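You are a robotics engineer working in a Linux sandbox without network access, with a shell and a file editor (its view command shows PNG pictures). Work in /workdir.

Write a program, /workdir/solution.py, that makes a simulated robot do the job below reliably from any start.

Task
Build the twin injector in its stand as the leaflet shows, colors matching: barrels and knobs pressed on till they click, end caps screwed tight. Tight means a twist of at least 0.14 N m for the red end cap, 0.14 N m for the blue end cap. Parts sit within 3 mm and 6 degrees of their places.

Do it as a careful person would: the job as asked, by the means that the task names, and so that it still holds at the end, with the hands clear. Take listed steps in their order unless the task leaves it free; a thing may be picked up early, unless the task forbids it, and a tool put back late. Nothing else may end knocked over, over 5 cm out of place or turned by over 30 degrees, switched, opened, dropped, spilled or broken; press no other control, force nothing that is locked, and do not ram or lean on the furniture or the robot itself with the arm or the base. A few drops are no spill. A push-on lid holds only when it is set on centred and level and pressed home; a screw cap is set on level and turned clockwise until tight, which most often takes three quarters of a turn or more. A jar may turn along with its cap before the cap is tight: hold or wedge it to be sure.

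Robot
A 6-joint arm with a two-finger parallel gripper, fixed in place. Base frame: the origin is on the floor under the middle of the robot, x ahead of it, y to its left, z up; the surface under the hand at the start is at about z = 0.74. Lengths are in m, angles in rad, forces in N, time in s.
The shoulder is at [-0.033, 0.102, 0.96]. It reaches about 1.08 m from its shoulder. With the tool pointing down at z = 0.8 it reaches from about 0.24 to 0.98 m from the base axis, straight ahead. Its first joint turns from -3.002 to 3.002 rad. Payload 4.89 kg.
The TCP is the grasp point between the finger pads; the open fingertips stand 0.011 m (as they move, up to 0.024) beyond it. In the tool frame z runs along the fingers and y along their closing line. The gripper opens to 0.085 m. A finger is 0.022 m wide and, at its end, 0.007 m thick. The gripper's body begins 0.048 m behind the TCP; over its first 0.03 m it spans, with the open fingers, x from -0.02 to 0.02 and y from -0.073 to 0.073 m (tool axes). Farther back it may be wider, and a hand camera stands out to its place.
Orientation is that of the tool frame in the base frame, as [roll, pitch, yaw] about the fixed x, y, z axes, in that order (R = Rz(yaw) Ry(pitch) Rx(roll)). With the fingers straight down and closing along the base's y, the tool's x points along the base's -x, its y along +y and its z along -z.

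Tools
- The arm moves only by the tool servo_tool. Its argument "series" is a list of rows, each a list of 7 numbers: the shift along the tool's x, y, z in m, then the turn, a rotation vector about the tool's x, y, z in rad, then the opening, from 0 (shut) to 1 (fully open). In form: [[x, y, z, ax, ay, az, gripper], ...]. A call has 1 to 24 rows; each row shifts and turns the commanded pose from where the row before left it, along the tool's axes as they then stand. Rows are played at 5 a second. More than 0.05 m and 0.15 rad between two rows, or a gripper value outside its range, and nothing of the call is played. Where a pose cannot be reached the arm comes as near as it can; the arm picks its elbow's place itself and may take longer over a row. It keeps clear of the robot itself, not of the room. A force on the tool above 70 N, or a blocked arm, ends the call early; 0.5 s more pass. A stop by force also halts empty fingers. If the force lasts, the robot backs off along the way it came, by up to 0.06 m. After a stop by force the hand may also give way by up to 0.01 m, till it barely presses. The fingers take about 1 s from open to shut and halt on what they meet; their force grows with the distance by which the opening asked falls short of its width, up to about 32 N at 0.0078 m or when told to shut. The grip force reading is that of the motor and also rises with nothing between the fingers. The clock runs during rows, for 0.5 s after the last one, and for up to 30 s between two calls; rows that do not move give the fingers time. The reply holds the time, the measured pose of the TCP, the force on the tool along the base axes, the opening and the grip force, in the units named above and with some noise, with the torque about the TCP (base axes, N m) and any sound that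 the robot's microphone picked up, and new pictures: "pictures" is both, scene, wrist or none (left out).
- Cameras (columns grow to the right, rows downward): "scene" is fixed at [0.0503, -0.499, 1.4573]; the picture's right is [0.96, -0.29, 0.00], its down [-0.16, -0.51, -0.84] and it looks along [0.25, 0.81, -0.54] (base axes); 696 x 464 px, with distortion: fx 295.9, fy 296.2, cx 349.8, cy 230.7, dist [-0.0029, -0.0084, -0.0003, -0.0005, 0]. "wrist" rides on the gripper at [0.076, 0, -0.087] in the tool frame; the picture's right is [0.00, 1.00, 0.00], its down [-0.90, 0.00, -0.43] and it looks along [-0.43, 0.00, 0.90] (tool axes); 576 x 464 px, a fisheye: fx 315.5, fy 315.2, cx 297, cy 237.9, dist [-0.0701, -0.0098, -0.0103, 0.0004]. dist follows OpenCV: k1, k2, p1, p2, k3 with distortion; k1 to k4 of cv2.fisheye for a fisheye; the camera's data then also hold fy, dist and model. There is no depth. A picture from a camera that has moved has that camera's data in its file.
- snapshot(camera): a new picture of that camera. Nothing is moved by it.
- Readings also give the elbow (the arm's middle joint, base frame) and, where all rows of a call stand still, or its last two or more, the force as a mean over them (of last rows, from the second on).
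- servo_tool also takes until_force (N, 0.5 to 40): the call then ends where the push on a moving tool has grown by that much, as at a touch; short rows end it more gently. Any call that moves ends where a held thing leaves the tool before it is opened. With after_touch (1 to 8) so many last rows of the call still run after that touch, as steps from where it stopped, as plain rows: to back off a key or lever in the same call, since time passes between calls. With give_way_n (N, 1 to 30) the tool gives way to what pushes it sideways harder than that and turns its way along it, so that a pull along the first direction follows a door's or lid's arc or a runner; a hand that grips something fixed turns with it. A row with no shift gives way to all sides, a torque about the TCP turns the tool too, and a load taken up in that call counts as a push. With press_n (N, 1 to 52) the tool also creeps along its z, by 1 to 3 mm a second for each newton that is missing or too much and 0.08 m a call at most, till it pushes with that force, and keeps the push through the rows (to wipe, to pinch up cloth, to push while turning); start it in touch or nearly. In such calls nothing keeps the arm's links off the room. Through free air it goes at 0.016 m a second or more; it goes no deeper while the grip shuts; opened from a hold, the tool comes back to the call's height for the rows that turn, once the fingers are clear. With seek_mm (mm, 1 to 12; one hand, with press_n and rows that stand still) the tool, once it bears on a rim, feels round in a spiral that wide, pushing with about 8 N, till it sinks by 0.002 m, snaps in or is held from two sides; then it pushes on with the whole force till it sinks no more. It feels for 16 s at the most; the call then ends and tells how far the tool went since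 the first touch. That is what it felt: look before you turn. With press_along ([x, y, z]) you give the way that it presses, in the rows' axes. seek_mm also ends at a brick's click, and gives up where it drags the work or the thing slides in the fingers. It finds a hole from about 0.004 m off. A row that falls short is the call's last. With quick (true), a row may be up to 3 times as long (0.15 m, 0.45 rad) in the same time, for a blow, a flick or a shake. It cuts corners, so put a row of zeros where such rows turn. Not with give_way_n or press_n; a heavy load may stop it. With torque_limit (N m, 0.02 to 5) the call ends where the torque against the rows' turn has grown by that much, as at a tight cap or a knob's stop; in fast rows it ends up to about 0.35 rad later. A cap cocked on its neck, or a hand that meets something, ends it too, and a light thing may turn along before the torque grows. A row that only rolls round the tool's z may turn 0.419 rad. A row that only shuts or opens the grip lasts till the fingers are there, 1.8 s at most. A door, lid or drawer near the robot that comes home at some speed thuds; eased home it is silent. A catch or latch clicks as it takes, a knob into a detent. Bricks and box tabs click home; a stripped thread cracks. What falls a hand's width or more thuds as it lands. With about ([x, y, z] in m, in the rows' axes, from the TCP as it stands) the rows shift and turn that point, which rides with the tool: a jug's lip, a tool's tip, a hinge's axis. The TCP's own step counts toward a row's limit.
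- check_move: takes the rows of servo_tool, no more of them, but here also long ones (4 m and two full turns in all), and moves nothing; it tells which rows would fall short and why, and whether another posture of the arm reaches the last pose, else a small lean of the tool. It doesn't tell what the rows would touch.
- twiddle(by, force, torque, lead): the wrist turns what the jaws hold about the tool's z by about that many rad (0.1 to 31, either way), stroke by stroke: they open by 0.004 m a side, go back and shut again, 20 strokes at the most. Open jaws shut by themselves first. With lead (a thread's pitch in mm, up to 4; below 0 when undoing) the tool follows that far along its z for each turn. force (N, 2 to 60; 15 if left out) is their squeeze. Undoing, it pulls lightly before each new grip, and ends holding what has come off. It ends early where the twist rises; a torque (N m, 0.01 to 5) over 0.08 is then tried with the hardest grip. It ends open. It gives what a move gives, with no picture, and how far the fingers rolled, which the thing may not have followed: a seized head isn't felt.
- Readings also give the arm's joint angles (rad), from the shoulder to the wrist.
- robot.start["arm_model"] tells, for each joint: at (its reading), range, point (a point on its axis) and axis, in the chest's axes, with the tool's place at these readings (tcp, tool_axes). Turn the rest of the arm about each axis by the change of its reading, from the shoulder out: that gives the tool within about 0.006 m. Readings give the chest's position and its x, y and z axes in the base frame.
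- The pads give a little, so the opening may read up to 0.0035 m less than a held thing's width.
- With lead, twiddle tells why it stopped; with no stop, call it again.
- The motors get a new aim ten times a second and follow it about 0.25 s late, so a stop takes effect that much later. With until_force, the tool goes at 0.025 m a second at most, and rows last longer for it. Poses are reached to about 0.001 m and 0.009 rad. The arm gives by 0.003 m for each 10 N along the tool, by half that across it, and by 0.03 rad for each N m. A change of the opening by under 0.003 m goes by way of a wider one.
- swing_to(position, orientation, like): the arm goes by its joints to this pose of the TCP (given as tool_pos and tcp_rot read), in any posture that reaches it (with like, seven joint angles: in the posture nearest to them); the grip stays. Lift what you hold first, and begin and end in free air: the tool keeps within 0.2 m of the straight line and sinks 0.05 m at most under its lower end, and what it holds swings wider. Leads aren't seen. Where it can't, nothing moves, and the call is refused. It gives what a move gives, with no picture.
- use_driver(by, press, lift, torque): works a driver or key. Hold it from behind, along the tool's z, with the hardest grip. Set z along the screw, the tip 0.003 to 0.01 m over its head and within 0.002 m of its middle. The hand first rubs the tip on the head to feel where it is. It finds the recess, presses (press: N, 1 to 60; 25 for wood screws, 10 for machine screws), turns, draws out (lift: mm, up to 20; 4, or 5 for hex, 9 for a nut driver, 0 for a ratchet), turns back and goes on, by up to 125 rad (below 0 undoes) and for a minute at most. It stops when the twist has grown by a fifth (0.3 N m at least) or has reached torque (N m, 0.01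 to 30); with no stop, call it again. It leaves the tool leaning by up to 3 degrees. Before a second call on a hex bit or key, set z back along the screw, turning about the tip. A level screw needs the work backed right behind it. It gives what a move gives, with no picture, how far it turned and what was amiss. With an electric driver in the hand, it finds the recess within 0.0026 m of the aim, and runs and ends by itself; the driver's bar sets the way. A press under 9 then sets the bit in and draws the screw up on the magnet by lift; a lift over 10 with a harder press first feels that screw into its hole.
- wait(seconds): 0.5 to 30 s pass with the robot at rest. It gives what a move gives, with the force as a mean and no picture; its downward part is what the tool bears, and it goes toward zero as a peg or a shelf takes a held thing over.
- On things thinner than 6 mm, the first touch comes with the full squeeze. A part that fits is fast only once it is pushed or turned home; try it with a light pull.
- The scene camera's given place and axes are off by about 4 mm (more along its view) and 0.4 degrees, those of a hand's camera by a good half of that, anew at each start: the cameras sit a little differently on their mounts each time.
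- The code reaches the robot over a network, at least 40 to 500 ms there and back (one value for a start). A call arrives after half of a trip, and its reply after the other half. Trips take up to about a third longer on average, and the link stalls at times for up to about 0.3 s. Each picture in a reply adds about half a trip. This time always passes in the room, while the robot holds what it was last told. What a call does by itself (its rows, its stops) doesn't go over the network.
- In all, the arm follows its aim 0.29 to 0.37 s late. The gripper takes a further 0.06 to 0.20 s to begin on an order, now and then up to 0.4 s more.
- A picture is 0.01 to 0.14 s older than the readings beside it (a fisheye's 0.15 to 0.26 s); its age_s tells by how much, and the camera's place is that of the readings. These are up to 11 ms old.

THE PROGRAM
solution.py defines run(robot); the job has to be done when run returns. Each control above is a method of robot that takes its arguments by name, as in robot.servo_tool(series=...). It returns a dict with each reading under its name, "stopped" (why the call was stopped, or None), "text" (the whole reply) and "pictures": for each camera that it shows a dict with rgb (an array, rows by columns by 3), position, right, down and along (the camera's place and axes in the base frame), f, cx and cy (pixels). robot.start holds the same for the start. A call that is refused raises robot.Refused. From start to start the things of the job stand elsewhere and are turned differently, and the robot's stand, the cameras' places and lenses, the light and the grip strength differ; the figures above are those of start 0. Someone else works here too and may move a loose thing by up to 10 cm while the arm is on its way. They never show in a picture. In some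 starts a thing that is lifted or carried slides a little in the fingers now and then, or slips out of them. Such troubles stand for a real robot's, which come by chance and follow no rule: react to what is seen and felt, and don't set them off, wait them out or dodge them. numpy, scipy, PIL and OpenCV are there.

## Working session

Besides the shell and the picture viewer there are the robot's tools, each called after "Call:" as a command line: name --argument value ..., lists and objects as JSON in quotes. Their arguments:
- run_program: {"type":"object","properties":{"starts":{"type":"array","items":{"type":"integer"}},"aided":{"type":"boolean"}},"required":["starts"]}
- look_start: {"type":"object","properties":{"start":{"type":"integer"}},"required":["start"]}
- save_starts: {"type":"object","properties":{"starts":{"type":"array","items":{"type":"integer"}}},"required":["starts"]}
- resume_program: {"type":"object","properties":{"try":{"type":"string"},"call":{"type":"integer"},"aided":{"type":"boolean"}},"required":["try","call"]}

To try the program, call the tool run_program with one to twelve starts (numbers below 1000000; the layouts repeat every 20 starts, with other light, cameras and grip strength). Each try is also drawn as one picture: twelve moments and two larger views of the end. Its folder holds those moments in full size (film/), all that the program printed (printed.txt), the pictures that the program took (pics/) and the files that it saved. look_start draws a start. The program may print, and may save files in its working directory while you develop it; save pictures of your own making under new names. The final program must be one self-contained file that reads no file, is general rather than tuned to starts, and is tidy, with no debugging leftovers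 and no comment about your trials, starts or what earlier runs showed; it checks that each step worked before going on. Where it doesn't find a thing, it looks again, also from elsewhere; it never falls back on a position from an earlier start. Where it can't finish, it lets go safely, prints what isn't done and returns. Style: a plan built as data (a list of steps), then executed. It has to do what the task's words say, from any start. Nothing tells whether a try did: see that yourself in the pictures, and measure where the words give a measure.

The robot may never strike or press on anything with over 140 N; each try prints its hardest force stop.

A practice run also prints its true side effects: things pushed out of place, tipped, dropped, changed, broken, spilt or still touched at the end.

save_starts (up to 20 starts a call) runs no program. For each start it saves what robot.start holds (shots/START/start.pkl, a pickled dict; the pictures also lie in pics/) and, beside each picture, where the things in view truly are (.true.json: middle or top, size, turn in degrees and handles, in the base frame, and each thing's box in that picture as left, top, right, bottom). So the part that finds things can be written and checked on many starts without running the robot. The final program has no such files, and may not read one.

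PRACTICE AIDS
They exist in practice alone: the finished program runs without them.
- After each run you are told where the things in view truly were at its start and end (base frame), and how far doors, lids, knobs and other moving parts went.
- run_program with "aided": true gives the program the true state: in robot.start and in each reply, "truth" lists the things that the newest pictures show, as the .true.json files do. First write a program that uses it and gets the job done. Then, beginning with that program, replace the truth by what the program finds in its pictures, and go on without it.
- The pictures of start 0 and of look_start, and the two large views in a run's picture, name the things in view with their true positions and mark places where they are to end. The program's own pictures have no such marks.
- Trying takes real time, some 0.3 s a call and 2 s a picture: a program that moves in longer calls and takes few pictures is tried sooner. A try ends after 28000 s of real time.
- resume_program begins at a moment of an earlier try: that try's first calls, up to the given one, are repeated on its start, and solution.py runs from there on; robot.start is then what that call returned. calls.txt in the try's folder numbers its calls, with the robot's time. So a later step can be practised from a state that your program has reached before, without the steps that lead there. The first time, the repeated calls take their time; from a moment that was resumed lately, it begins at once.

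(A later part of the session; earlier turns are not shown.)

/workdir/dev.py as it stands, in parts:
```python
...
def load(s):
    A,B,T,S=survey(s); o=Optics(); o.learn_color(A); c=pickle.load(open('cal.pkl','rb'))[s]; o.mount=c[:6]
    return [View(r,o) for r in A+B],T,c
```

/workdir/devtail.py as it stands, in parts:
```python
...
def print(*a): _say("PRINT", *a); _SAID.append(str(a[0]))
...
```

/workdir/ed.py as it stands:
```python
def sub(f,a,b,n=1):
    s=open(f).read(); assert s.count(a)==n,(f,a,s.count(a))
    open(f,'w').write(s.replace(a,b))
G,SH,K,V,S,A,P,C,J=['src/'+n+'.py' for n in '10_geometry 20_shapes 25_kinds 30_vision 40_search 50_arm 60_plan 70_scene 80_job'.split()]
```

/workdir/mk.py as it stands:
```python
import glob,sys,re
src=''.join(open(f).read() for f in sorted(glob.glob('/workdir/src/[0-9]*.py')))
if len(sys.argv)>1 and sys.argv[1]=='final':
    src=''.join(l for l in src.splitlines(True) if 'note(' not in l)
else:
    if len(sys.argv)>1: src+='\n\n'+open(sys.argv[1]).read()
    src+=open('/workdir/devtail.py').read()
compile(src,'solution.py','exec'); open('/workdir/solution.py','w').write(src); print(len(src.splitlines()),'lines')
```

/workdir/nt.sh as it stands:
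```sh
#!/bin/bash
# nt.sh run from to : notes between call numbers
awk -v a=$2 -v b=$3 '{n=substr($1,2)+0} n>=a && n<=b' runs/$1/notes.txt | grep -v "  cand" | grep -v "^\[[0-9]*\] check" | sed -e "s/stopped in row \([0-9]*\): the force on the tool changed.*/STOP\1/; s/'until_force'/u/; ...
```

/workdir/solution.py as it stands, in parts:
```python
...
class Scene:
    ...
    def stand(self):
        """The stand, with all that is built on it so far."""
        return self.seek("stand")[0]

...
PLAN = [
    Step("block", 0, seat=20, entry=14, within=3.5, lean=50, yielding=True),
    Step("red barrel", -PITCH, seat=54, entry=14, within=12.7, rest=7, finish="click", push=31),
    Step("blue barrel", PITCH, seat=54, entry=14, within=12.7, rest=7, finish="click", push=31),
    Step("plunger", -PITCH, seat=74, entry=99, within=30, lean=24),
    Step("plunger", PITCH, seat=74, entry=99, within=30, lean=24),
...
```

```bash
cd /workdir && cp -r src src_028 && for s in 58 59 60 61 62 63 64 65 66 67; do echo "== $s snaps $(grep -c snap runs/028_start$s/notes.txt) other: $(grep -o "crack\|thud\|pop" runs/028_start$s/notes.txt | sort | uniq -c | tr '\n' ' ')"; grep -h "twists\|PRINT\|BENCH\|slid" runs/028_start$s/notes.txt | cut -c1-150; done; ls runs/028_start63; cat runs/028_start63/printed.txt | head
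```

```text
== 58 snaps 4 other: 
[199] twists 13 [0.2 0.2 0.2 0.2]
[268] twists 13 [0.2 0.2 0.3 0.2]
[344] PRINT The injector is built.
== 59 snaps 4 other: 
[193] twists 13 [0.2 0.2 0.2 0.2]
[258] twists 13 [0.2 0.2 0.2 0.2]
[331] PRINT The injector is built.
== 60 snaps 4 other: 
[180] twists 13 [0.2 0.2 0.2 0.2]
[254] twists 13 [0.1 0.2 0.3 0.2]
[326] PRINT The injector is built.
== 61 snaps 4 other: 
[195] twists 13 [0.3 0.2 0.2 0.2]
[259] twists 13 [0.3 0.2 0.2 0.2]
[325] PRINT The injector is built.
== 62 snaps 4 other: 
[172] twists 13 [0.2 0.2 0.3 0.2]
[177] == transfer blue cap BENCH (0, 0, 11) h1.2 c1.8 from [1034.2 -183.7  767.8] t157.5 y170.0 to [494.6 587.5 767.8] t157.5 y-140.0 62 62
[255] twists 13 [0.2 0.3 0.2 0.3]
[346] PRINT The injector is built.
== 63 snaps 4 other: 
[26] PRINT block: the part has left the fingers
[33] == transfer block BENCH (0, 0, 34) h1.6 c4.9 from [737.8 305.3 767.2] t135.0 y121.5 to [752.8 192.  811.7] t135.0 y-180.0 51 59
[42] slid block s0.89 m0.89 n145 d[-0.4  1.2 -0.4] r[  8.1   6.8 -11.6]
[51] == transfer block BENCH (14, 0, 34) h1.8 c3.1 from [773.4 193.2 825.3] t149.9 y-179.2 to [746.7 208.2 790.6] t141.0 y120.0 59 59
[187] slid red cap s0.77 m0.32 n142 d[-0.7  1.3  0.1] r[17.3 99.  -1.8]
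[231] twists 13 [0.3 0.3 0.3 0.2]
[247] slid blue cap s0.78 m0.20 n151 d[ 0.   1.6 -8.7] r[40.2 76.1  0.7]
[304] twists 13 [0.1 0.2 0.2 0.2]
[319] PRINT yoke: the part has left the fingers
[339] slid yoke s0.93 m0.93 n235 d[-0.2  1.3 -2.8] r[-5.2 22.5 -0.5]
[394] PRINT The injector is built.
== 64 snaps 4 other: 
[18] == transfer block BENCH (36, 0, 34) h2.2 c5.0 from [578.1 408.6 770. ] t142.5 y-57.8 to [358.3 531.3 840.9] t127.5 y-130.0 44 44
[213] twists 13 [0.2 0.2 0.3 0.2]
[276] twists 13 [0.2 0.2 0.2 0.3]
[352] PRINT The injector is built.
== 65 snaps 4 other: 
[186] twists 13 [0.2 0.2 0.2 0.2]
[251] twists 13 [0.2 0.1 0.2 0.2]
[310] PRINT knob on the blue side: the fingers did not get round the knob
[346] PRINT The injector is built.
== 66 snaps 4 other: 
[194] twists 13 [0.2 0.2 0.3 0.2]
[252] twists 13 [0.2 0.2 0.2 0.2]
[268] slid yoke s0.81 m0.74 n253 d[-0.2 -0.6 -3.6] r[-21.3 -15.3  -7.5]
[325] PRINT The injector is built.
== 67 snaps 4 other: 
[36] == transfer red barrel BENCH (0, 0, 91) h1.0 c3.6 from [273.  703.  764.6] t127.5 y-41.8 to [209.2 667.1 838.4] t142.5 y-120.0 54 54
[206] twists 13 [0.1 0.2 0.2 0.2]
[223] slid blue cap s0.70 m0.27 n145 d[ 1.1  0.8 -1.2] r[-23.5  -6.7  -0.3]
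[268] twists 13 [0.2 0.3 0.2 0.2]
[339] PRINT The injector is built.
calls.txt
extra.pkl
film
film.png
log.pkl
notes.txt
pics
printed.txt
solution.py
2 troubles, 0 drops; The injector is built. calls 394 cpu 266 grip 36.6
```

View /workdir/runs/028_start63/film.png

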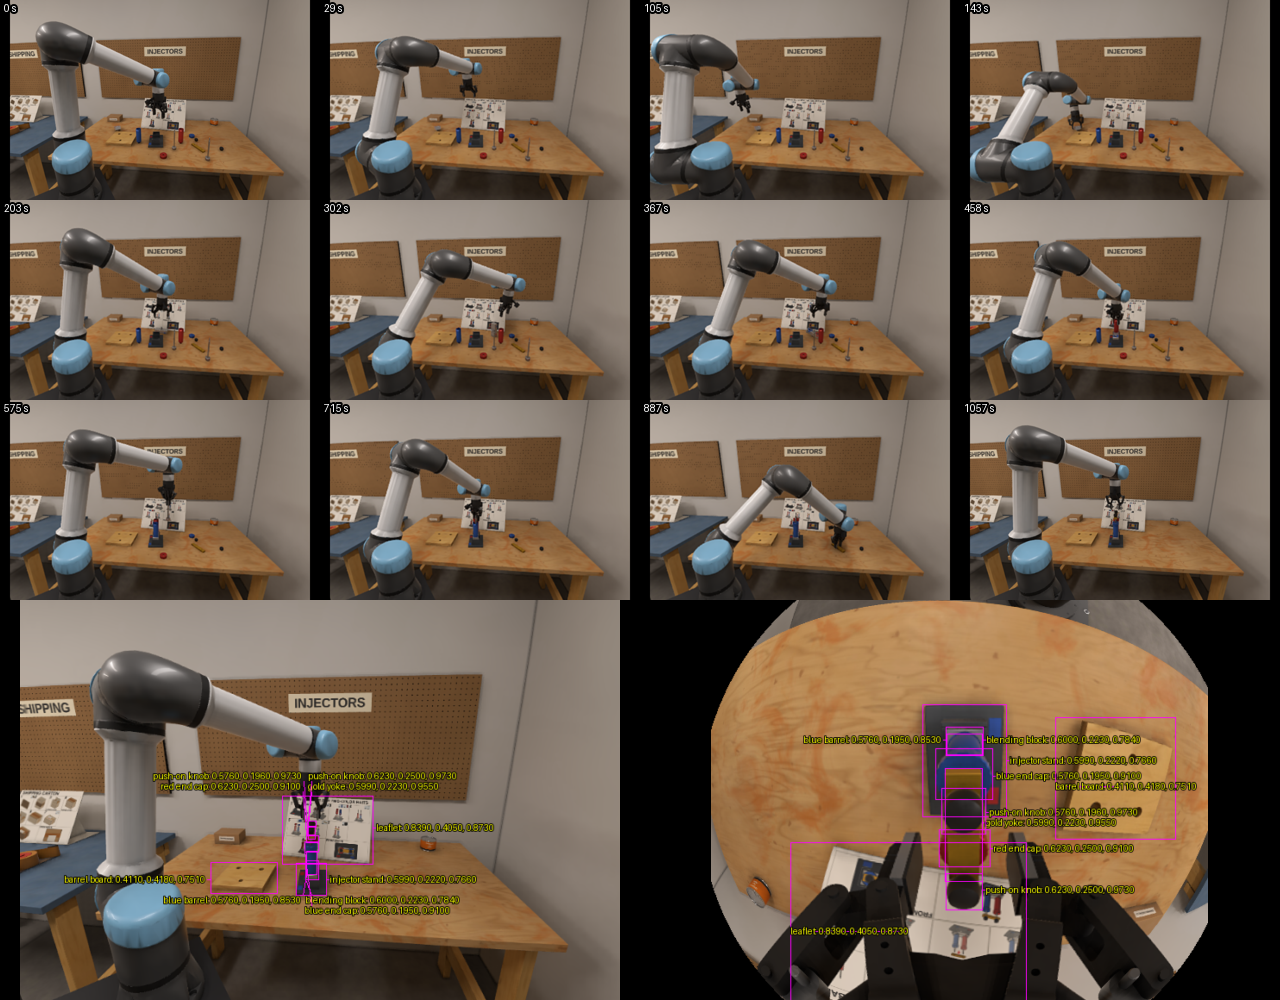

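```bash
cd /workdir && ./nt.sh 028_start65 296 330 170; echo; ./nt.sh 028_start63 24 62 150
```

```text
[296] 3 {u: 4} [578.3  34.7 988.3] F [-0.7  0.2  1.5] Mz 0.04 w 0.0277  snap 
[297] 8 {p: 5.0} [578.4  34.7 988.3] F [-1.1  0.4  4.5] Mz 0.01 w 0.0277   
[297] sink 0.54
[300] stand s0.70 n582 d[-0.3  0.1  0. ] r[ 0.   0.  -4.3] [550.4  55.1 740. ] t0.0 y144.9
[300] built knob s0.64 m0.31 n202 d[ 0.1 -0.1  1.3] r[-0.   0.1 -0. ]
[300] found knob [579.9  34.3 962.3] t0.0 y144.9
[300] == transfer knob final (0, 0, 10.5) h1.1 c1.9 from [685.9  90.5 770.3] t165.0 y180.0 to [525.2  72.8 991.2] t165.0 y144.9 43 43
[301] target knob s0.83 m0.57 n122 d[-0.1  0.4  0. ] r[ 0. -0. -0.]
[302] target knob s0.84 m0.52 n206 d[-0.1 -0.3  0. ] r[-0.  0.  0.]
[304] 13 {u: 6} [686.2  92.8 772.6] F [-0.7 -0.5  0.4] Mz 0.01 w 0.0434   
[310] PRINT knob on the blue side: the fingers did not get round the knob
[317] built knob s0.00 m0.00 n250 d[-0.  -0.   0.4] r[-0.  0. -0.]
[317] found knob [692.3  -3.4 740.1] t0.0 y-0.0
[320] found close knob [692.9  -3.6 740.1] t0.0 y-0.0
[320] == transfer knob final (0, 0, 10.5) h1.1 c1.8 from [698.1  -2.7 770.3] t165.0 y-170.0 to [525.6  72.8 991.2] t165.0 y144.9 43 43
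[322] target knob s0.75 m0.36 n124 d[-0.2  0.1  0. ] r[-0.  0. -0.]
[323] target knob s0.79 m0.49 n204 d[0.2 0.3 0. ] r[ 0. -0. -0.]
[325] 13 {u: 6} [697.3  -2.1 772.7] F [-0.3  0.6  0.9] Mz -0.01 w 0.0432   
[329] target knob s0.80 m0.63 n168 d[-0.7  1.   0. ] r[ 0.   0.  -0.1]

[24] target block s0.77 m0.69 n409 d[-0.7  0.1  0. ] r[-0.  0. -3.]
[26] 24 {} [655.1 260.4 911.1] F [ 1.3  1.2 -0.1] Mz 0.01 w 0.0 stopped in row 24: the held thing left the tool; the command  
[26] PRINT block: the part has left the fingers
[33] built block s0.10 m0.00 n915 d[-0.7 -0.2 -6. ] r[-0.1  0.1  0.2]
[33] found block [731.  316.5 788.1] t180.0 y-58.5
[33] == transfer block BENCH (0, 0, 34) h1.6 c4.9 from [737.8 305.3 767.2] t135.0 y121.5 to [752.8 192.  811.7] t135.0 y-180.0 51 59
[35] target block s1.00 m1.00 n119 d[ 0.7 -0.6  0. ] r[0. 0. 2.]
[36] target block s1.00 m1.00 n164 d[0.4 0.  0. ] r[0.  0.  2.5]
[38] 20 {u: 6} [738.9 304.9 770.1] F [-0.2 -0.3 -0.2] Mz 0.0 w 0.0511   
[40] target block s1.00 m1.00 n141 d[ 1.4 -0.2  0. ] r[-0.  -0.  -1.9]
[42] load block s0.64/1.00 n148 d[-0.1  1.1 -0.4] r[ 0.  0. -0.]
[42] slid block s0.89 m0.89 n145 d[-0.4  1.2 -0.4] r[  8.1   6.8 -11.6]
[43] 24 {u: 3} [752.  192.  817.1] F [ 0.8  0.  -3.8] Mz -0.02 w 0.0441   
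[44] 5 {u: 3} [752.6 192.  812.5] F [-0.3  0.7 -3. ] Mz -0.01 w 0.0441 STOP4
[47] found block [732.6 192.1 798.8] t90.1 y-69.3
[51] built block s0.13 m0.01 n840 d[ 0.5  0.1 -3.2] r[ 0.1 -0.   0.5]
[51] found block [732.1 192.8 798.8] t90.1 y-68.5
[51] == transfer block BENCH (14, 0, 34) h1.8 c3.1 from [773.4 193.2 825.3] t149.9 y-179.2 to [746.7 208.2 790.6] t141.0 y120.0 59 59
[53] target block s0.81 m0.81 n93 d[-0.5 -0.   0. ] r[ 0.  -0.  -5.9]
[55] 23 {u: 6} [772.9 193.1 827.2] F [ 0.  -0.3  0.7] Mz 0.0 w 0.059   
[57] target block s0.69 m0.69 n83 d[1.  0.4 0. ] r[-0.   0.   7.9]
[59] load block s0.56/0.69 n85 d[ 0.1  0.1 -0.6] r[-0. -0.  0.]
[60] 22 {u: 3} [746.  208.2 789.7] F [ 0.8  0.7 -3.1] Mz 0.0 w 0.0471 STOP21
```

Call:
run_program --starts '[68,69,70,71,72,73,74,75,76,77]'

```text
start 68: the program ran to its end; ended at 850 s after 357 calls; force stops 0; side effects: none; picture: runs/029_start68/film.png
truly, at the start (base frame, m): injector stand middle [0.593, 0.106, 0.766], turned -131.0 degrees; blending block middle [0.506, 0.457, 0.764], turned -125.0 degrees; plunger middle [0.848, -0.266, 0.817], turned 77.0 degrees; plunger middle [0.818, -0.032, 0.817], turned -178.0 degrees; gold yoke middle [0.822, 0.107, 0.746], turned 106.0 degrees; red barrel middle [0.652, 0.362, 0.799], turned 73.0 degrees; red end cap middle [0.958, 0.0, 0.749], turned -73.0 degrees; push-on knob middle [0.759, -0.192, 0.752], turned 5.0 degrees; blue barrel middle [0.416, 0.109, 0.799], turned -129.0 degrees; blue end cap middle [0.787, -0.105, 0.749], turned -9.0 degrees; push-on knob middle [0.664, -0.059, 0.752], turned -54.0 degrees; barrel board middle [0.467, 0.283, 0.751], turned -45.0 degrees
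truly, at the end (base frame, m): injector stand middle [0.593, 0.106, 0.766], turned -131.0 degrees; blending block middle [0.594, 0.106, 0.784], turned -131.0 degrees; plunger middle [0.617, 0.133, 0.891], turned 77.0 degrees; plunger middle [0.571, 0.078, 0.892], turned 151.0 degrees; gold yoke middle [0.594, 0.106, 0.955], turned -131.0 degrees; red barrel middle [0.617, 0.133, 0.853], turned 22.0 degrees; red end cap middle [0.617, 0.133, 0.91], turned -95.0 degrees; push-on knob middle [0.571, 0.078, 0.973], turned 84.0 degrees; blue barrel middle [0.57, 0.079, 0.853], turned -61.0 degrees; blue end cap middle [0.57, 0.079, 0.91], turned -28.0 degrees; push-on knob middle [0.617, 0.133, 0.973], turned 16.0 degrees; barrel board middle [0.467, 0.283, 0.751], turned -45.0 degrees
2 troubles, 0 drops; The injector is built. calls 357 cpu 152 grip 35.5

start 69: the program ran to its end; ended at 876 s after 346 calls; force stops 0; side effects: none; picture: runs/029_start69/film.png
truly, at the start (base frame, m): injector stand middle [0.743, 0.075, 0.766], turned 110.0 degrees; blending block middle [0.672, 0.324, 0.764], turned -45.0 degrees; plunger middle [0.605, -0.074, 0.817], turned 162.0 degrees; plunger middle [0.772, -0.21, 0.817], turned -61.0 degrees; gold yoke middle [0.728, -0.109, 0.746], turned -32.0 degrees; red barrel middle [0.574, 0.133, 0.799], turned 29.0 degrees; red end cap middle [0.902, -0.002, 0.749], turned -66.0 degrees; push-on knob middle [0.942, -0.16, 0.752], turned 117.0 degrees; blue barrel middle [0.472, 0.09, 0.799], turned 175.0 degrees; blue end cap middle [0.842, -0.312, 0.749], turned -77.0 degrees; push-on knob middle [0.881, -0.086, 0.752], turned 152.0 degrees; barrel board middle [0.467, 0.283, 0.751], turned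 -45.0 degrees
truly, at the end (base frame, m): injector stand middle [0.743, 0.075, 0.766], turned 110.0 degrees; blending block middle [0.743, 0.075, 0.784], turned 109.0 degrees; plunger middle [0.756, 0.04, 0.891], turned 146.0 degrees; plunger middle [0.731, 0.108, 0.892], turned -56.0 degrees; gold yoke middle [0.744, 0.074, 0.955], turned -70.0 degrees; red barrel middle [0.755, 0.041, 0.854], turned -15.0 degrees; red end cap middle [0.755, 0.041, 0.91], turned -96.0 degrees; push-on knob middle [0.756, 0.041, 0.973], turned 66.0 degrees; blue barrel middle [0.731, 0.108, 0.854], turned 120.0 degrees; blue end cap middle [0.732, 0.108, 0.91], turned -84.0 degrees; push-on knob middle [0.732, 0.108, 0.973], turned 95.0 degrees; leaflet middle [0.959, 0.3, 0.873], turned -44.0 degrees; barrel board middle [0.467, 0.283, 0.751], turned -45.0 degrees
1 troubles, 0 drops; The injector is built. calls 346 cpu 182 grip 36.5

start 70: the program ran to its end; ended at 694 s after 310 calls; force stops 0; side effects: none; picture: runs/029_start70/film.png
truly, at the start (base frame, m): injector stand middle [0.621, 0.195, 0.766], turned -142.0 degrees; blending block middle [0.696, 0.347, 0.764], turned -75.0 degrees; plunger middle [0.763, 0.278, 0.817], turned -147.0 degrees; plunger middle [0.724, 0.044, 0.817], turned -166.0 degrees; gold yoke middle [0.954, -0.172, 0.746], turned 152.0 degrees; red barrel middle [0.496, 0.131, 0.799], turned -178.0 degrees; red end cap middle [0.858, -0.039, 0.749], turned -11.0 degrees; push-on knob middle [0.819, -0.089, 0.752], turned 45.0 degrees; blue barrel middle [0.352, 0.292, 0.799], turned -136.0 degrees; blue end cap middle [0.988, -0.087, 0.749], turned -163.0 degrees; push-on knob middle [0.716, -0.033,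 0.752], turned -87.0 degrees
truly, at the end (base frame, m): injector stand middle [0.621, 0.195, 0.766], turned -142.0 degrees; blending block middle [0.621, 0.194, 0.784], turned -142.0 degrees; gold yoke middle [0.621, 0.194, 0.955], turned -142.0 degrees; red barrel middle [0.649, 0.216, 0.853], turned 160.0 degrees; red end cap middle [0.649, 0.216, 0.91], turned -42.0 degrees; push-on knob middle [0.649, 0.217, 0.973], turned 104.0 degrees; blue barrel middle [0.592, 0.172, 0.854], turned 172.0 degrees; blue end cap middle [0.592, 0.172, 0.91], turned -175.0 degrees; push-on knob middle [0.592, 0.171, 0.973], turned -38.0 degrees; barrel board middle [0.467, 0.354, 0.751], turned -45.0 degrees
0 troubles, 0 drops; The injector is built. calls 310 cpu 130 grip 37.6

start 71: the program ran to its end; ended at 773 s after 331 calls; force stops 0; side effects: none; picture: runs/029_start71/film.png
truly, at the start (base frame, m): injector stand middle [0.649, 0.225, 0.766], turned -55.0 degrees; blending block middle [0.44, 0.102, 0.764], turned 156.0 degrees; plunger middle [0.613, -0.147, 0.817], turned -67.0 degrees; plunger middle [0.842, -0.199, 0.817], turned -123.0 degrees; gold yoke middle [0.716, -0.028, 0.746], turned -167.0 degrees; red barrel middle [0.514, 0.359, 0.799], turned 30.0 degrees; red end cap middle [0.607, -0.018, 0.749], turned -130.0 degrees; push-on knob middle [0.63, 0.059, 0.752], turned -67.0 degrees; blue barrel middle [0.483, 0.196, 0.799], turned 130.0 degrees; blue end cap middle [0.848, -0.031, 0.749], turned 44.0 degrees; push-on knob middle [0.745, 0.13, 0.752], turned -135.0 degrees
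truly, at the end (base frame, m): injector stand middle [0.649, 0.225, 0.766], turned -55.0 degrees; blending block middle [0.649, 0.225, 0.784], turned -55.0 degrees; gold yoke middle [0.649, 0.225, 0.955], turned 126.0 degrees; red barrel middle [0.628, 0.254, 0.854], turned 3.0 degrees; red end cap middle [0.628, 0.254, 0.91], turned -118.0 degrees; push-on knob middle [0.628, 0.254, 0.973], turned -111.0 degrees; blue barrel middle [0.67, 0.195, 0.854], turned 77.0 degrees; blue end cap middle [0.67, 0.195, 0.91], turned 36.0 degrees; push-on knob middle [0.67, 0.195, 0.973], turned 171.0 degrees; leaflet middle [0.74, 0.405, 0.873], turned -46.0 degrees; barrel board middle [0.361, 0.318, 0.751], turned -45.0 degrees
1 troubles, 0 drops; The injector is built. calls 331 cpu 140 grip 24.5

start 72: the program ran to its end; ended at 785 s after 327 calls; force stops 0; side effects: none; picture: runs/029_start72/film.png
truly, at the start (base frame, m): injector stand middle [0.772, 0.248, 0.766], turned 11.0 degrees; blending block middle [0.598, 0.571, 0.765], turned 93.0 degrees; plunger middle [0.959, 0.061, 0.817], turned -6.0 degrees; plunger middle [0.828, 0.062, 0.817], turned -86.0 degrees; gold yoke middle [0.902, 0.164, 0.746], turned 36.0 degrees; red barrel middle [0.585, 0.124, 0.799], turned -41.0 degrees; red end cap middle [0.679, 0.075, 0.749], turned -48.0 degrees; push-on knob middle [0.987, 0.15, 0.752], turned 76.0 degrees; blue barrel middle [0.42, 0.28, 0.799], turned 19.0 degrees; blue end cap middle [0.914, -0.002, 0.749], turned 151.0 degrees; push-on knob middle [0.986, -0.061, 0.752], turned -102.0 degrees; barrel board middle [0.597, 0.43, 0.751], turned -14.0 degrees
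truly, at the end (base frame, m): injector stand middle [0.772, 0.248, 0.766], turned 11.0 degrees; blending block middle [0.772, 0.248, 0.784], turned 11.0 degrees; gold yoke middle [0.771, 0.248, 0.955], turned 11.0 degrees; red barrel middle [0.736, 0.241, 0.853], turned -60.0 degrees; red end cap middle [0.736, 0.241, 0.91], turned -57.0 degrees; push-on knob middle [0.807, 0.255, 0.973], turned 93.0 degrees; blue barrel middle [0.807, 0.255, 0.853], turned -20.0 degrees; blue end cap middle [0.807, 0.255, 0.91], turned 142.0 degrees; push-on knob middle [0.736, 0.242, 0.973], turned -80.0 degrees; leaflet middle [0.932, 0.482, 0.873], turned -45.0 degrees; barrel board middle [0.597, 0.43, 0.751], turned -14.0 degrees
0 troubles, 0 drops; The injector is built. calls 327 cpu 135 grip 38.6

start 73: the program ran to its end; ended at 735 s after 333 calls; force stops 0; side effects: none; picture: runs/029_start73/film.png
truly, at the start (base frame, m): injector stand middle [0.67, -0.245, 0.766], turned -120.0 degrees; blending block middle [0.429, -0.105, 0.764], turned -177.0 degrees; plunger middle [0.522, -0.271, 0.817], turned -42.0 degrees; plunger middle [0.683, -0.399, 0.817], turned 138.0 degrees; gold yoke middle [0.62, -0.586, 0.746], turned 90.0 degrees; red barrel middle [0.626, 0.147, 0.799], turned 62.0 degrees; red end cap middle [0.452, -0.209, 0.749], turned -167.0 degrees; push-on knob middle [0.547, -0.345, 0.752], turned 82.0 degrees; blue barrel middle [0.383, 0.073, 0.799], turned 151.0 degrees; blue end cap middle [0.523, -0.463, 0.749], turned -11.0 degrees; push-on knob middle [0.593, -0.713, 0.752], turned -6.0 degrees; barrel board middle [0.53, 0.02, 0.751], turned -90.0 degrees; leaflet middle [0.9, -0.261, 0.873], turned -92.0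 degrees
truly, at the end (base frame, m): injector stand middle [0.67, -0.245, 0.766], turned -120.0 degrees; blending block middle [0.67, -0.246, 0.784], turned -120.0 degrees; plunger middle [0.652, -0.278, 0.892], turned -73.0 degrees; gold yoke middle [0.67, -0.246, 0.955], turned 61.0 degrees; red barrel middle [0.688, -0.214, 0.853], turned -43.0 degrees; red end cap middle [0.688, -0.214, 0.91], turned 98.0 degrees; push-on knob middle [0.688, -0.214, 0.973], turned 12.0 degrees; blue barrel middle [0.652, -0.277, 0.854], turned 51.0 degrees; blue end cap middle [0.652, -0.277, 0.91], turned -41.0 degrees; push-on knob middle [0.652, -0.278, 0.973], turned -66.0 degrees; leaflet middle [0.9, -0.261, 0.873], turned -92.0 degrees; barrel board middle [0.53, 0.02, 0.751], turned -90.0 degrees
0 troubles, 0 drops; The injector is built. calls 333 cpu 116 grip 45.4

start 74: the program ran to its end; ended at 776 s after 321 calls; force stops 0; side effects: none; picture: runs/029_start74/film.png
truly, at the start (base frame, m): injector stand middle [0.607, 0.199, 0.766], turned 31.0 degrees; blending block middle [0.212, 0.293, 0.765], turned 45.0 degrees; plunger middle [0.72, -0.169, 0.817], turned -42.0 degrees; plunger middle [0.868, 0.14, 0.817], turned -43.0 degrees; gold yoke middle [0.543, -0.035, 0.746], turned -171.0 degrees; red barrel middle [0.426, 0.163, 0.799], turned -10.0 degrees; red end cap middle [0.612, -0.11, 0.749], turned -1.0 degrees; push-on knob middle [0.666, -0.189, 0.752], turned -64.0 degrees; blue barrel middle [0.524, 0.387, 0.799], turned 64.0 degrees; blue end cap middle [0.503, 0.085, 0.749], turned 139.0 degrees; push-on knob middle [0.719, 0.105, 0.752], turned 140.0 degrees
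truly, at the end (base frame, m): injector stand middle [0.607, 0.199, 0.766], turned 31.0 degrees; blending block middle [0.608, 0.199, 0.784], turned 31.0 degrees; plunger middle [0.638, 0.218, 0.891], turned -27.0 degrees; plunger middle [0.577, 0.181, 0.891], turned -63.0 degrees; gold yoke middle [0.607, 0.199, 0.955], turned -148.0 degrees; red barrel middle [0.577, 0.18, 0.853], turned -24.0 degrees; red end cap middle [0.577, 0.18, 0.91], turned 9.0 degrees; push-on knob middle [0.577, 0.181, 0.973], turned -3.0 degrees; blue barrel middle [0.638, 0.218, 0.853], turned 12.0 degrees; blue end cap middle [0.638, 0.218, 0.91], turned 135.0 degrees; push-on knob middle [0.638, 0.218, 0.973], turned 171.0 degrees; leaflet middle [0.742, 0.399, 0.873], turned -43.0 degrees; barrel board middle [0.345, 0.337, 0.751], turned -32.0 degrees
0 troubles, 0 drops; The injector is built. calls 321 cpu 165 grip 27.9

start 75: the program ran to its end; ended at 942 s after 368 calls; force stops 0; side effects: none; picture: runs/029_start75/film.png
truly, at the start (base frame, m): injector stand middle [0.612, 0.11, 0.766], turned -170.0 degrees; blending block middle [0.736, 0.269, 0.764], turned 141.0 degrees; plunger middle [0.774, 0.048, 0.817], turned -99.0 degrees; plunger middle [0.829, 0.218, 0.817], turned -78.0 degrees; gold yoke middle [0.87, -0.068, 0.746], turned -51.0 degrees; red barrel middle [0.603, 0.411, 0.799], turned -60.0 degrees; red end cap middle [0.996, -0.113, 0.749], turned -5.0 degrees; push-on knob middle [0.729, -0.09, 0.752], turned -72.0 degrees; blue barrel middle [0.484, 0.487, 0.759], turned 134.0 degrees; blue end cap middle [0.969, 0.186, 0.749], turned -125.0 degrees; push-on knob middle [0.646, -0.05, 0.752], turned 64.0 degrees
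truly, at the end (base frame, m): injector stand middle [0.612, 0.11, 0.766], turned -170.0 degrees; blending block middle [0.613, 0.11, 0.784], turned -170.0 degrees; plunger middle [0.648, 0.116, 0.891], turned -109.0 degrees; plunger middle [0.577, 0.103, 0.892], turned -125.0 degrees; gold yoke middle [0.613, 0.109, 0.955], turned 11.0 degrees; red barrel middle [0.648, 0.116, 0.853], turned -111.0 degrees; red end cap middle [0.648, 0.116, 0.91], turned -5.0 degrees; push-on knob middle [0.648, 0.116, 0.973], turned -42.0 degrees; blue barrel middle [0.577, 0.103, 0.854], turned 131.0 degrees; blue end cap middle [0.577, 0.103, 0.91], turned -161.0 degrees; push-on knob middle [0.577, 0.102, 0.973], turned 95.0 degrees; barrel board middle [0.393, 0.325, 0.751], turned -45.0 degrees
1 troubles, 0 drops; The injector is built. calls 368 cpu 176 grip 22.4

start 76: the program ran to its end; ended at 721 s after 325 calls; force stops 0; side effects: none; picture: runs/029_start76/film.png
truly, at the start (base frame, m): injector stand middle [0.713, 0.327, 0.766], turned 131.0 degrees; blending block middle [0.481, 0.652, 0.765], turned -176.0 degrees; plunger middle [0.667, 0.169, 0.817], turned -29.0 degrees; plunger middle [0.803, -0.061, 0.817], turned 27.0 degrees; gold yoke middle [0.619, 0.052, 0.746], turned 77.0 degrees; red barrel middle [0.531, 0.322, 0.799], turned -115.0 degrees; red end cap middle [0.576, 0.234, 0.749], turned -63.0 degrees; push-on knob middle [0.762, -0.029, 0.752], turned -132.0 degrees; blue barrel middle [0.362, 0.33, 0.799], turned -111.0 degrees; blue end cap middle [0.835, 0.128, 0.749], turned 127.0 degrees; push-on knob middle [0.75, 0.104, 0.752], turned -73.0 degrees
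truly, at the end (base frame, m): injector stand middle [0.713, 0.327, 0.766], turned 131.0 degrees; blending block middle [0.713, 0.327, 0.784], turned 130.0 degrees; plunger middle [0.737, 0.3, 0.891], turned -47.0 degrees; plunger middle [0.69, 0.355, 0.891], turned 38.0 degrees; gold yoke middle [0.713, 0.327, 0.955], turned -50.0 degrees; red barrel middle [0.737, 0.3, 0.853], turned -152.0 degrees; red end cap middle [0.737, 0.3, 0.91], turned -91.0 degrees; push-on knob middle [0.737, 0.3, 0.973], turned -170.0 degrees; blue barrel middle [0.69, 0.355, 0.853], turned 171.0 degrees; blue end cap middle [0.69, 0.355, 0.91], turned 110.0 degrees; push-on knob middle [0.69, 0.355, 0.973], turned -122.0 degrees; leaflet middle [0.852, 0.525, 0.873], turned -42.0 degrees
0 troubles, 0 drops; The injector is built. calls 325 cpu 135 grip 42.4

start 77: the program ran to its end; ended at 743 s after 333 calls; force stops 0; side effects: none; picture: runs/029_start77/film.png
truly, at the start (base frame, m): injector stand middle [0.621, -0.052, 0.766], turned 134.0 degrees; blending block middle [0.531, 0.367, 0.764], turned -171.0 degrees; plunger middle [0.677, -0.182, 0.817], turned -41.0 degrees; plunger middle [0.769, 0.065, 0.817], turned 76.0 degrees; gold yoke middle [0.49, 0.081, 0.746], turned -145.0 degrees; red barrel middle [0.638, 0.277, 0.799], turned 178.0 degrees; red end cap middle [0.741, -0.008, 0.749], turned -15.0 degrees; push-on knob middle [0.748, -0.179, 0.752], turned -109.0 degrees; blue barrel middle [0.452, 0.182, 0.799], turned 21.0 degrees; blue end cap middle [0.777, -0.073, 0.749], turned -136.0 degrees; push-on knob middle [0.809, 0.134, 0.752], turned 62.0 degrees
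truly, at the end (base frame, m): injector stand middle [0.621, -0.052, 0.766], turned 134.0 degrees; blending block middle [0.621, -0.052, 0.784], turned 134.0 degrees; plunger middle [0.647, -0.077, 0.891], turned -66.0 degrees; plunger middle [0.596, -0.026, 0.891], turned 40.0 degrees; gold yoke middle [0.621, -0.051, 0.955], turned 134.0 degrees; red barrel middle [0.646, -0.078, 0.853], turned 123.0 degrees; red end cap middle [0.646, -0.078, 0.91], turned -54.0 degrees; push-on knob middle [0.596, -0.026, 0.973], turned -125.0 degrees; blue barrel middle [0.596, -0.026, 0.853], turned -35.0 degrees; blue end cap middle [0.596, -0.026, 0.91], turned -162.0 degrees; push-on knob middle [0.647, -0.077, 0.973], turned 17.0 degrees
0 troubles, 0 drops; The injector is built. calls 333 cpu 157 grip 34.6
```

```bash
cd /workdir && for s in 68 69 70 71 72 73 74 75 76 77; do echo "== $s snaps $(grep -c snap runs/029_start$s/notes.txt) other: $(grep -o "crack\|thud\|pop" runs/029_start$s/notes.txt | sort | uniq -c | tr '\n' ' ')"; grep -h "PRINT\|BENCH\|slid" runs/029_start$s/notes.txt | grep -v "is built" | cut -c1-150; done; cat > t_tw.py <<'EOF'
import pickle,glob,sys,re,numpy as np
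for d in sorted(glob.glob('runs/02[89]_start*')):
    st,log=pickle.load(open(d+'/log.pkl','rb')); out=[]
    for l in open(d+'/notes.txt'):
        m=re.match(r'\[(\d+)\] twists (\d+)',l)
        if m:
            n=int(m[1]); out.append(f"{m[2]}N {np.mean([r['moment'][2] for _,r in log[n-3:n]]):.3f}")
    print(d[-7:],out, 'maxF %.0f'%max(np.linalg.norm(r['force']) for _,r in log))
EOF
python3 t_tw.py
```

```text
== 68 snaps 4 other:       1 thud 
[42] slid red barrel s0.85 m0.85 n224 d[ 0.3  0.4 -6.1] r[ 0.2 -0.5  0. ]
[142] PRINT red cap: the part has left the fingers
[291] PRINT yoke: the part has left the fingers
== 69 snaps 4 other: 
[50] slid red barrel s0.86 m0.86 n215 d[-0.1  0.7 -4.7] r[1.9 4.  0. ]
[312] PRINT knob on the blue side: the knob is not as it was seen
== 70 snaps 4 other: 
== 71 snaps 4 other: 
[257] PRINT yoke: the yoke is not as it was seen
== 72 snaps 4 other: 
== 73 snaps 4 other: 
== 74 snaps 4 other: 
== 75 snaps 4 other: 
[66] == transfer blue barrel BENCH (0, 0, 91) h1.3 c3.9 from [513.5 514.6 771.1] t142.5 y-136.4 to [426.7 616.2 840.3] t127.5 y-140.0 54 54
[69] PRINT blue barrel: something near the blue barrel is not as it was seen
[76] == transfer blue barrel BENCH (0, 0, 91) h1.3 c3.9 from [513.6 514.4 771.1] t142.5 y-136.5 to [426.7 616.2 840.3] t127.5 y-140.0 54 54
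[87] slid blue barrel s0.89 m0.89 n236 d[5.7 4.5 0.2] r[ 63.4 -78.3   3.4]
[247] slid blue cap s0.76 m0.53 n148 d[-0.1 -0.4 -0.1] r[12.9 63.6 -0.1]
== 76 snaps 4 other: 
== 77 snaps 4 other: 
[261] slid yoke s0.94 m0.90 n245 d[ 0.7  0.4 -3.2] r[17.4 -0.9 -1. ]
start58 ['13N 0.233', '13N 0.237'] maxF 15
start59 ['13N 0.213', '13N 0.240'] maxF 14
start60 ['13N 0.203', '13N 0.230'] maxF 16
start61 ['13N 0.237', '13N 0.217'] maxF 18
start62 ['13N 0.240', '13N 0.247'] maxF 17
start63 ['13N 0.243', '13N 0.233'] maxF 17
start64 ['13N 0.217', '13N 0.260'] maxF 20
start65 ['13N 0.227', '13N 0.187'] maxF 17
start66 ['13N 0.253', '13N 0.220'] maxF 17
start67 ['13N 0.217', '13N 0.253'] maxF 22
start68 ['13N 0.230', '13N 0.230'] maxF 17
start69 ['13N 0.230', '13N 0.237'] maxF 17
start70 ['13N 0.190', '13N 0.237'] maxF 16
start71 ['13N 0.213', '13N 0.210'] maxF 20
start72 ['13N 0.260', '13N 0.210'] maxF 16
start73 ['13N 0.173', '16N 0.263', '13N 0.213'] maxF 17
start74 ['13N 0.210', '13N 0.217'] maxF 19
start75 ['13N 0.240', '13N 0.220'] maxF 17
start76 ['13N 0.223', '13N 0.213'] maxF 19
start77 ['13N 0.197', '13N 0.210'] maxF 19
```

```bash
cd /workdir && ./nt.sh 029_start75 60 100 170; echo; ./nt.sh 029_start68 138 160 150;  ./nt.sh 029_start68 288 305 150
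```

```text
[62] stand s0.90 n669 d[-0.1 -0.1  0. ] r[-0.  -0.  -4.2] [612.5 109.7 740. ] t0.0 y-169.6
[62] built red barrel s0.76 m0.76 n226 d[0.5 0.1 0.5] r[-0.3  0.6 -0. ]
[62] found red barrel [648.4 116.4 794.5] t0.0 y-169.6
[66] found blue barrel [440.9 445.4 758.9] t90.0 y-136.4
[66] == transfer blue barrel BENCH (0, 0, 91) h1.3 c3.9 from [513.5 514.6 771.1] t142.5 y-136.4 to [426.7 616.2 840.3] t127.5 y-140.0 54 54
[68] target blue barrel s0.97 m0.97 n165 d[0.3 0.1 0. ] r[-0.  -0.  -2.1]
[69] PRINT blue barrel: something near the blue barrel is not as it was seen
[76] found board [393.7 324.2 740. ] t0.0 y-44.9
[76] == transfer blue barrel BENCH (0, 0, 91) h1.3 c3.9 from [513.6 514.4 771.1] t142.5 y-136.5 to [426.7 616.2 840.3] t127.5 y-140.0 54 54
[78] target blue barrel s0.97 m0.97 n163 d[ 0.1 -0.   0. ] r[ 0.   0.  -0.9]
[79] target blue barrel s0.70 m0.70 n233 d[-0.1  0.6  0. ] r[-0.   0.  -3.8]
[81] 16 {u: 6} [512.3 514.6 772.9] F [0.1 0.6 0.2] Mz 0.01 w 0.0542   
[85] target blue barrel s0.58 m0.58 n255 d[-0.1 -0.   0. ] r[ 0.  -0.  -1.2]
[87] load blue barrel s0.41/0.58 n249 d[ 0.1  0.1 -0.7] r[ 0. -0. -0.]
[87] slid blue barrel s0.89 m0.89 n236 d[5.7 4.5 0.2] r[ 63.4 -78.3   3.4]
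[89] 24 {u: 3} [429.6 618.4 842.1] F [-0.6  0.3 -0.3] Mz -0.01 w 0.0375 STOP24
[92] found blue barrel [436.1 624.3 740. ] t0.2 y39.9
[96] found blue barrel [435.3 623.4 740. ] t0.0 y-0.0
[96] == transfer blue barrel final (0, 0, 91) h0.0 c0.0 from [435.3 623.4 840.3] t180.0 y-130.0 to [577.1 103.2 894.3] t180.0 y-179.6 54 54
[98] target blue barrel s0.77 m0.77 n187 d[-0.5 -0.5  0. ] r[-0.   0.  -0.1]
[100] 19 {u: 6} [435.6 623.3 842.3] F [-0.3  0.8 -0.3] Mz 0.0 w 0.0537   

[140] target red cap s0.60 m0.59 n154 d[0.  0.2 0. ] r[-0. -0. -0.]
[142] 17 {} [898.   19.3 921.5] F [-0.9  0.1  1.8] Mz -0.01 w 0.0003 stopped in row 7: the held thing left the tool; the commande  
[142] PRINT red cap: the part has left the fingers
[149] found red cap [956.8   2.2 740.1] t0.0 y-0.2
[153] found close red cap [957.    2.  740.1] t0.0 y1.1
[153] == transfer red cap final (0, 0, 11) h0.0 c0.5 from [957.    2.  767.2] t180.0 y171.1 to [616.3 133.1 928.1] t180.0 y179.2 62 62
[155] target red cap s0.98 m1.00 n87 d[-0.1  0.3  0. ] r[-0.  -0.  -1.2]
[156] target red cap s0.79 m0.63 n152 d[-0.   0.3  0. ] r[-0.   0.  -4.1]
[158] 13 {u: 6} [957.6   3.3 770.7] F [ 0.1 -0.6  0.2] Mz 0.02 w 0.0626   
[289] target yoke s0.84 m0.82 n249 d[0.5 0.  0. ] r[-0.  0.  5.]
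[291] 23 {} [726.   75.6 983. ] F [-0.1 -0.3 -0.1] Mz 0.02 w 0.0 stopped in row 16: the held thing left the tool; the command thud 
[291] PRINT yoke: the part has left the fingers
[298] built yoke s0.00 m0.00 n338 d[0. 0. 0.] r[0. 0. 0.]
[298] found yoke [763.3  85.8 740.1] t0.0 y167.5
[298] == transfer yoke final (0, 0, 8) h0.0 c0.3 from [763.3  85.8 768.2] t180.0 y167.5 to [594.  106.4 977.2] t180.0 y-130.6 40 40
[300] target yoke s1.00 m1.00 n146 d[-0.6  0.5  0. ] r[ 0.  -0.   0.9]
[301] target yoke s0.97 m1.00 n244 d[0.6 0.1 0. ] r[-0.   0.  -0.4]
[303] 13 {u: 6} [763.7  86.2 771.4] F [-0.7 -0.5 -0.2] Mz 0.02 w 0.0391   
```

```bash
cd /workdir && cat > t_rows.py <<'EOF'
import pickle,glob,numpy as np
ms=[];mr=[]
for d in sorted(glob.glob('runs/02[6-9]_start*')):
    try: st,log=pickle.load(open(d+'/log.pkl','rb'))
    except Exception: continue
    R=np.concatenate([np.array(k['series']) for k,_ in log])
    s=np.linalg.norm(R[:,:3],axis=1); r=np.linalg.norm(R[:,3:6],axis=1); roll=(np.abs(R[:,3:5]).max(1)<1e-6)&(s<1e-6)
    ms.append(s.max()); mr.append(r[~roll].max())
print(np.round(sorted(ms)[-8:],4),np.round(sorted(mr)[-8:],4))
EOF
python3 t_rows.py; python3 mk.py final; cat > t_unused.py <<'EOF'
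import ast,re,collections
src=open('solution.py').read(); t=ast.parse(src)
uses=collections.Counter()
for n in ast.walk(t):
    if isinstance(n,ast.Name) and isinstance(n.ctx,ast.Load): uses[n.id]+=1
    if isinstance(n,ast.Attribute) and isinstance(n.ctx,ast.Load): uses[n.attr]+=1
for n in ast.walk(t):
    if isinstance(n,(ast.FunctionDef,ast.ClassDef)) and not uses[n.name] and not n.name.startswith('__'): print('def',n.name)
    if isinstance(n,(ast.Import,ast.ImportFrom)):
        for a in n.names:
            if not uses[a.asname or a.name]: print('import',a.name)
    if isinstance(n,ast.Attribute) and isinstance(n.ctx,ast.Store) and not uses[n.attr]: print('attr',n.attr)
    if isinstance(n,ast.Name) and isinstance(n.ctx,ast.Store) and not uses[n.id] and n.id!='_': print('name',n.id,n.lineno)
for f in ast.walk(t):
    if isinstance(f,ast.FunctionDef):
        L={n.id for n in ast.walk(f) if isinstance(n,ast.Name) and isinstance(n.ctx,ast.Load)}
        S={n.id for n in ast.walk(f) if isinstance(n,ast.Name) and isinstance(n.ctx,ast.Store)}|{a.arg for a in f.args.args}
        if S-L-{'_','self'}: print(f.name,S-L-{'_','self'})
EOF
python3 t_unused.py; grep -n "#" solution.py
```

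```text
[0.0399 0.0399 0.0399 0.0399 0.0399 0.04   0.04   0.04  ] [0.1348 0.1349 0.1349 0.1349 0.1349 0.1349 0.135  0.1353]
2012 lines
def run
edges {'eye'}
19:# ---------------------------------------------------------------- poses (4 x 4 matrices)
92:# ---------------------------------------------------------------- solids
253:# ---------------------------------------------------------------- the parts and the hand
381:# ---------------------------------------------------------------- pictures
508:# ---------------------------------------------------------------- the camera's mount, from the bench's grain
559:# ---------------------------------------------------------------- fitting a shape to edges
671:# ---------------------------------------------------------------- finding things
904:# ---------------------------------------------------------------- the arm
1080:# ---------------------------------------------------------------- choosing holds and ways
1287:# ---------------------------------------------------------------- knowing the bench
1457:# ---------------------------------------------------------------- taking parts and setting them down
1662:# ---------------------------------------------------------------- the job
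1715:    # ------------------------------------------------------------ the stand and what is in it
1762:    # ------------------------------------------------------------ bringing a part to its place
1880:    # ------------------------------------------------------------ making it fast
1943:    # ------------------------------------------------------------ a step from beginning to end
```

```bash
cd /workdir && python3 - <<'EOF'
from ed import *
s=open(G).read()
doc='''"""Builds the twin injector in its stand.

The hand camera surveys the bench and finds each thing by fitting its shape to the pictures. The steps of PLAN are then
carried out in turn: a part is taken, set upright on the bench first if need be, felt into its place, pressed till it
clicks or screwed tight, and seen to be there. After any trouble the hand is freed, the place is looked over, and the
step is tried again.
"""

'''
if not s.startswith('"""'): open(G,'w').write(doc+s)
EOF
python3 mk.py final; grep -n '.\{121,\}' solution.py; grep -n "note\|open(\|pickle\|truth" solution.py; sed -n 1,25p solution.py; tail -22 solution.py; cp -r src src_030
```

```text
2020 lines
"""Builds the twin injector in its stand.

The hand camera surveys the bench and finds each thing by fitting its shape to the pictures. The steps of PLAN are then
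carried out in turn: a part is taken, set upright on the bench first if need be, felt into its place, pressed till it
clicks or screwed tight, and seen to be there. After any trouble the hand is freed, the place is looked over, and the
step is tried again.
"""

import copy
import itertools
from contextlib import suppress
from dataclasses import dataclass, field
from functools import lru_cache, partial, reduce

import cv2
import numpy as np
from scipy import ndimage
from scipy.optimize import least_squares
from scipy.spatial import ConvexHull, cKDTree
from scipy.spatial.transform import Rotation

MM = 1e-3
BENCH = 0.74
X, Y, Z = np.eye(3)

                    return
                self.advance()
            except Trouble as trouble:
                print(f"{step}: {trouble}")
                mishap = self.arm.pose[:3, 3] if mishap is None else mishap
        raise Stuck(f"the {step} could not be built in")


def run(robot):
    job, left = Job(robot), list(PLAN)
    try:
        job.survey()
        while left:
            job.do(left[0])
            left.pop(0)
    except (Stuck, Trouble, robot.Refused) as reason:
        print(f"Giving up: {reason}")
    for _ in range(3):
        with suppress(Stuck, Trouble, robot.Refused):
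            job.free_hand()
            break
    print("Not done: " + ", ".join(map(str, left)) if left else "The injector is built.")
```

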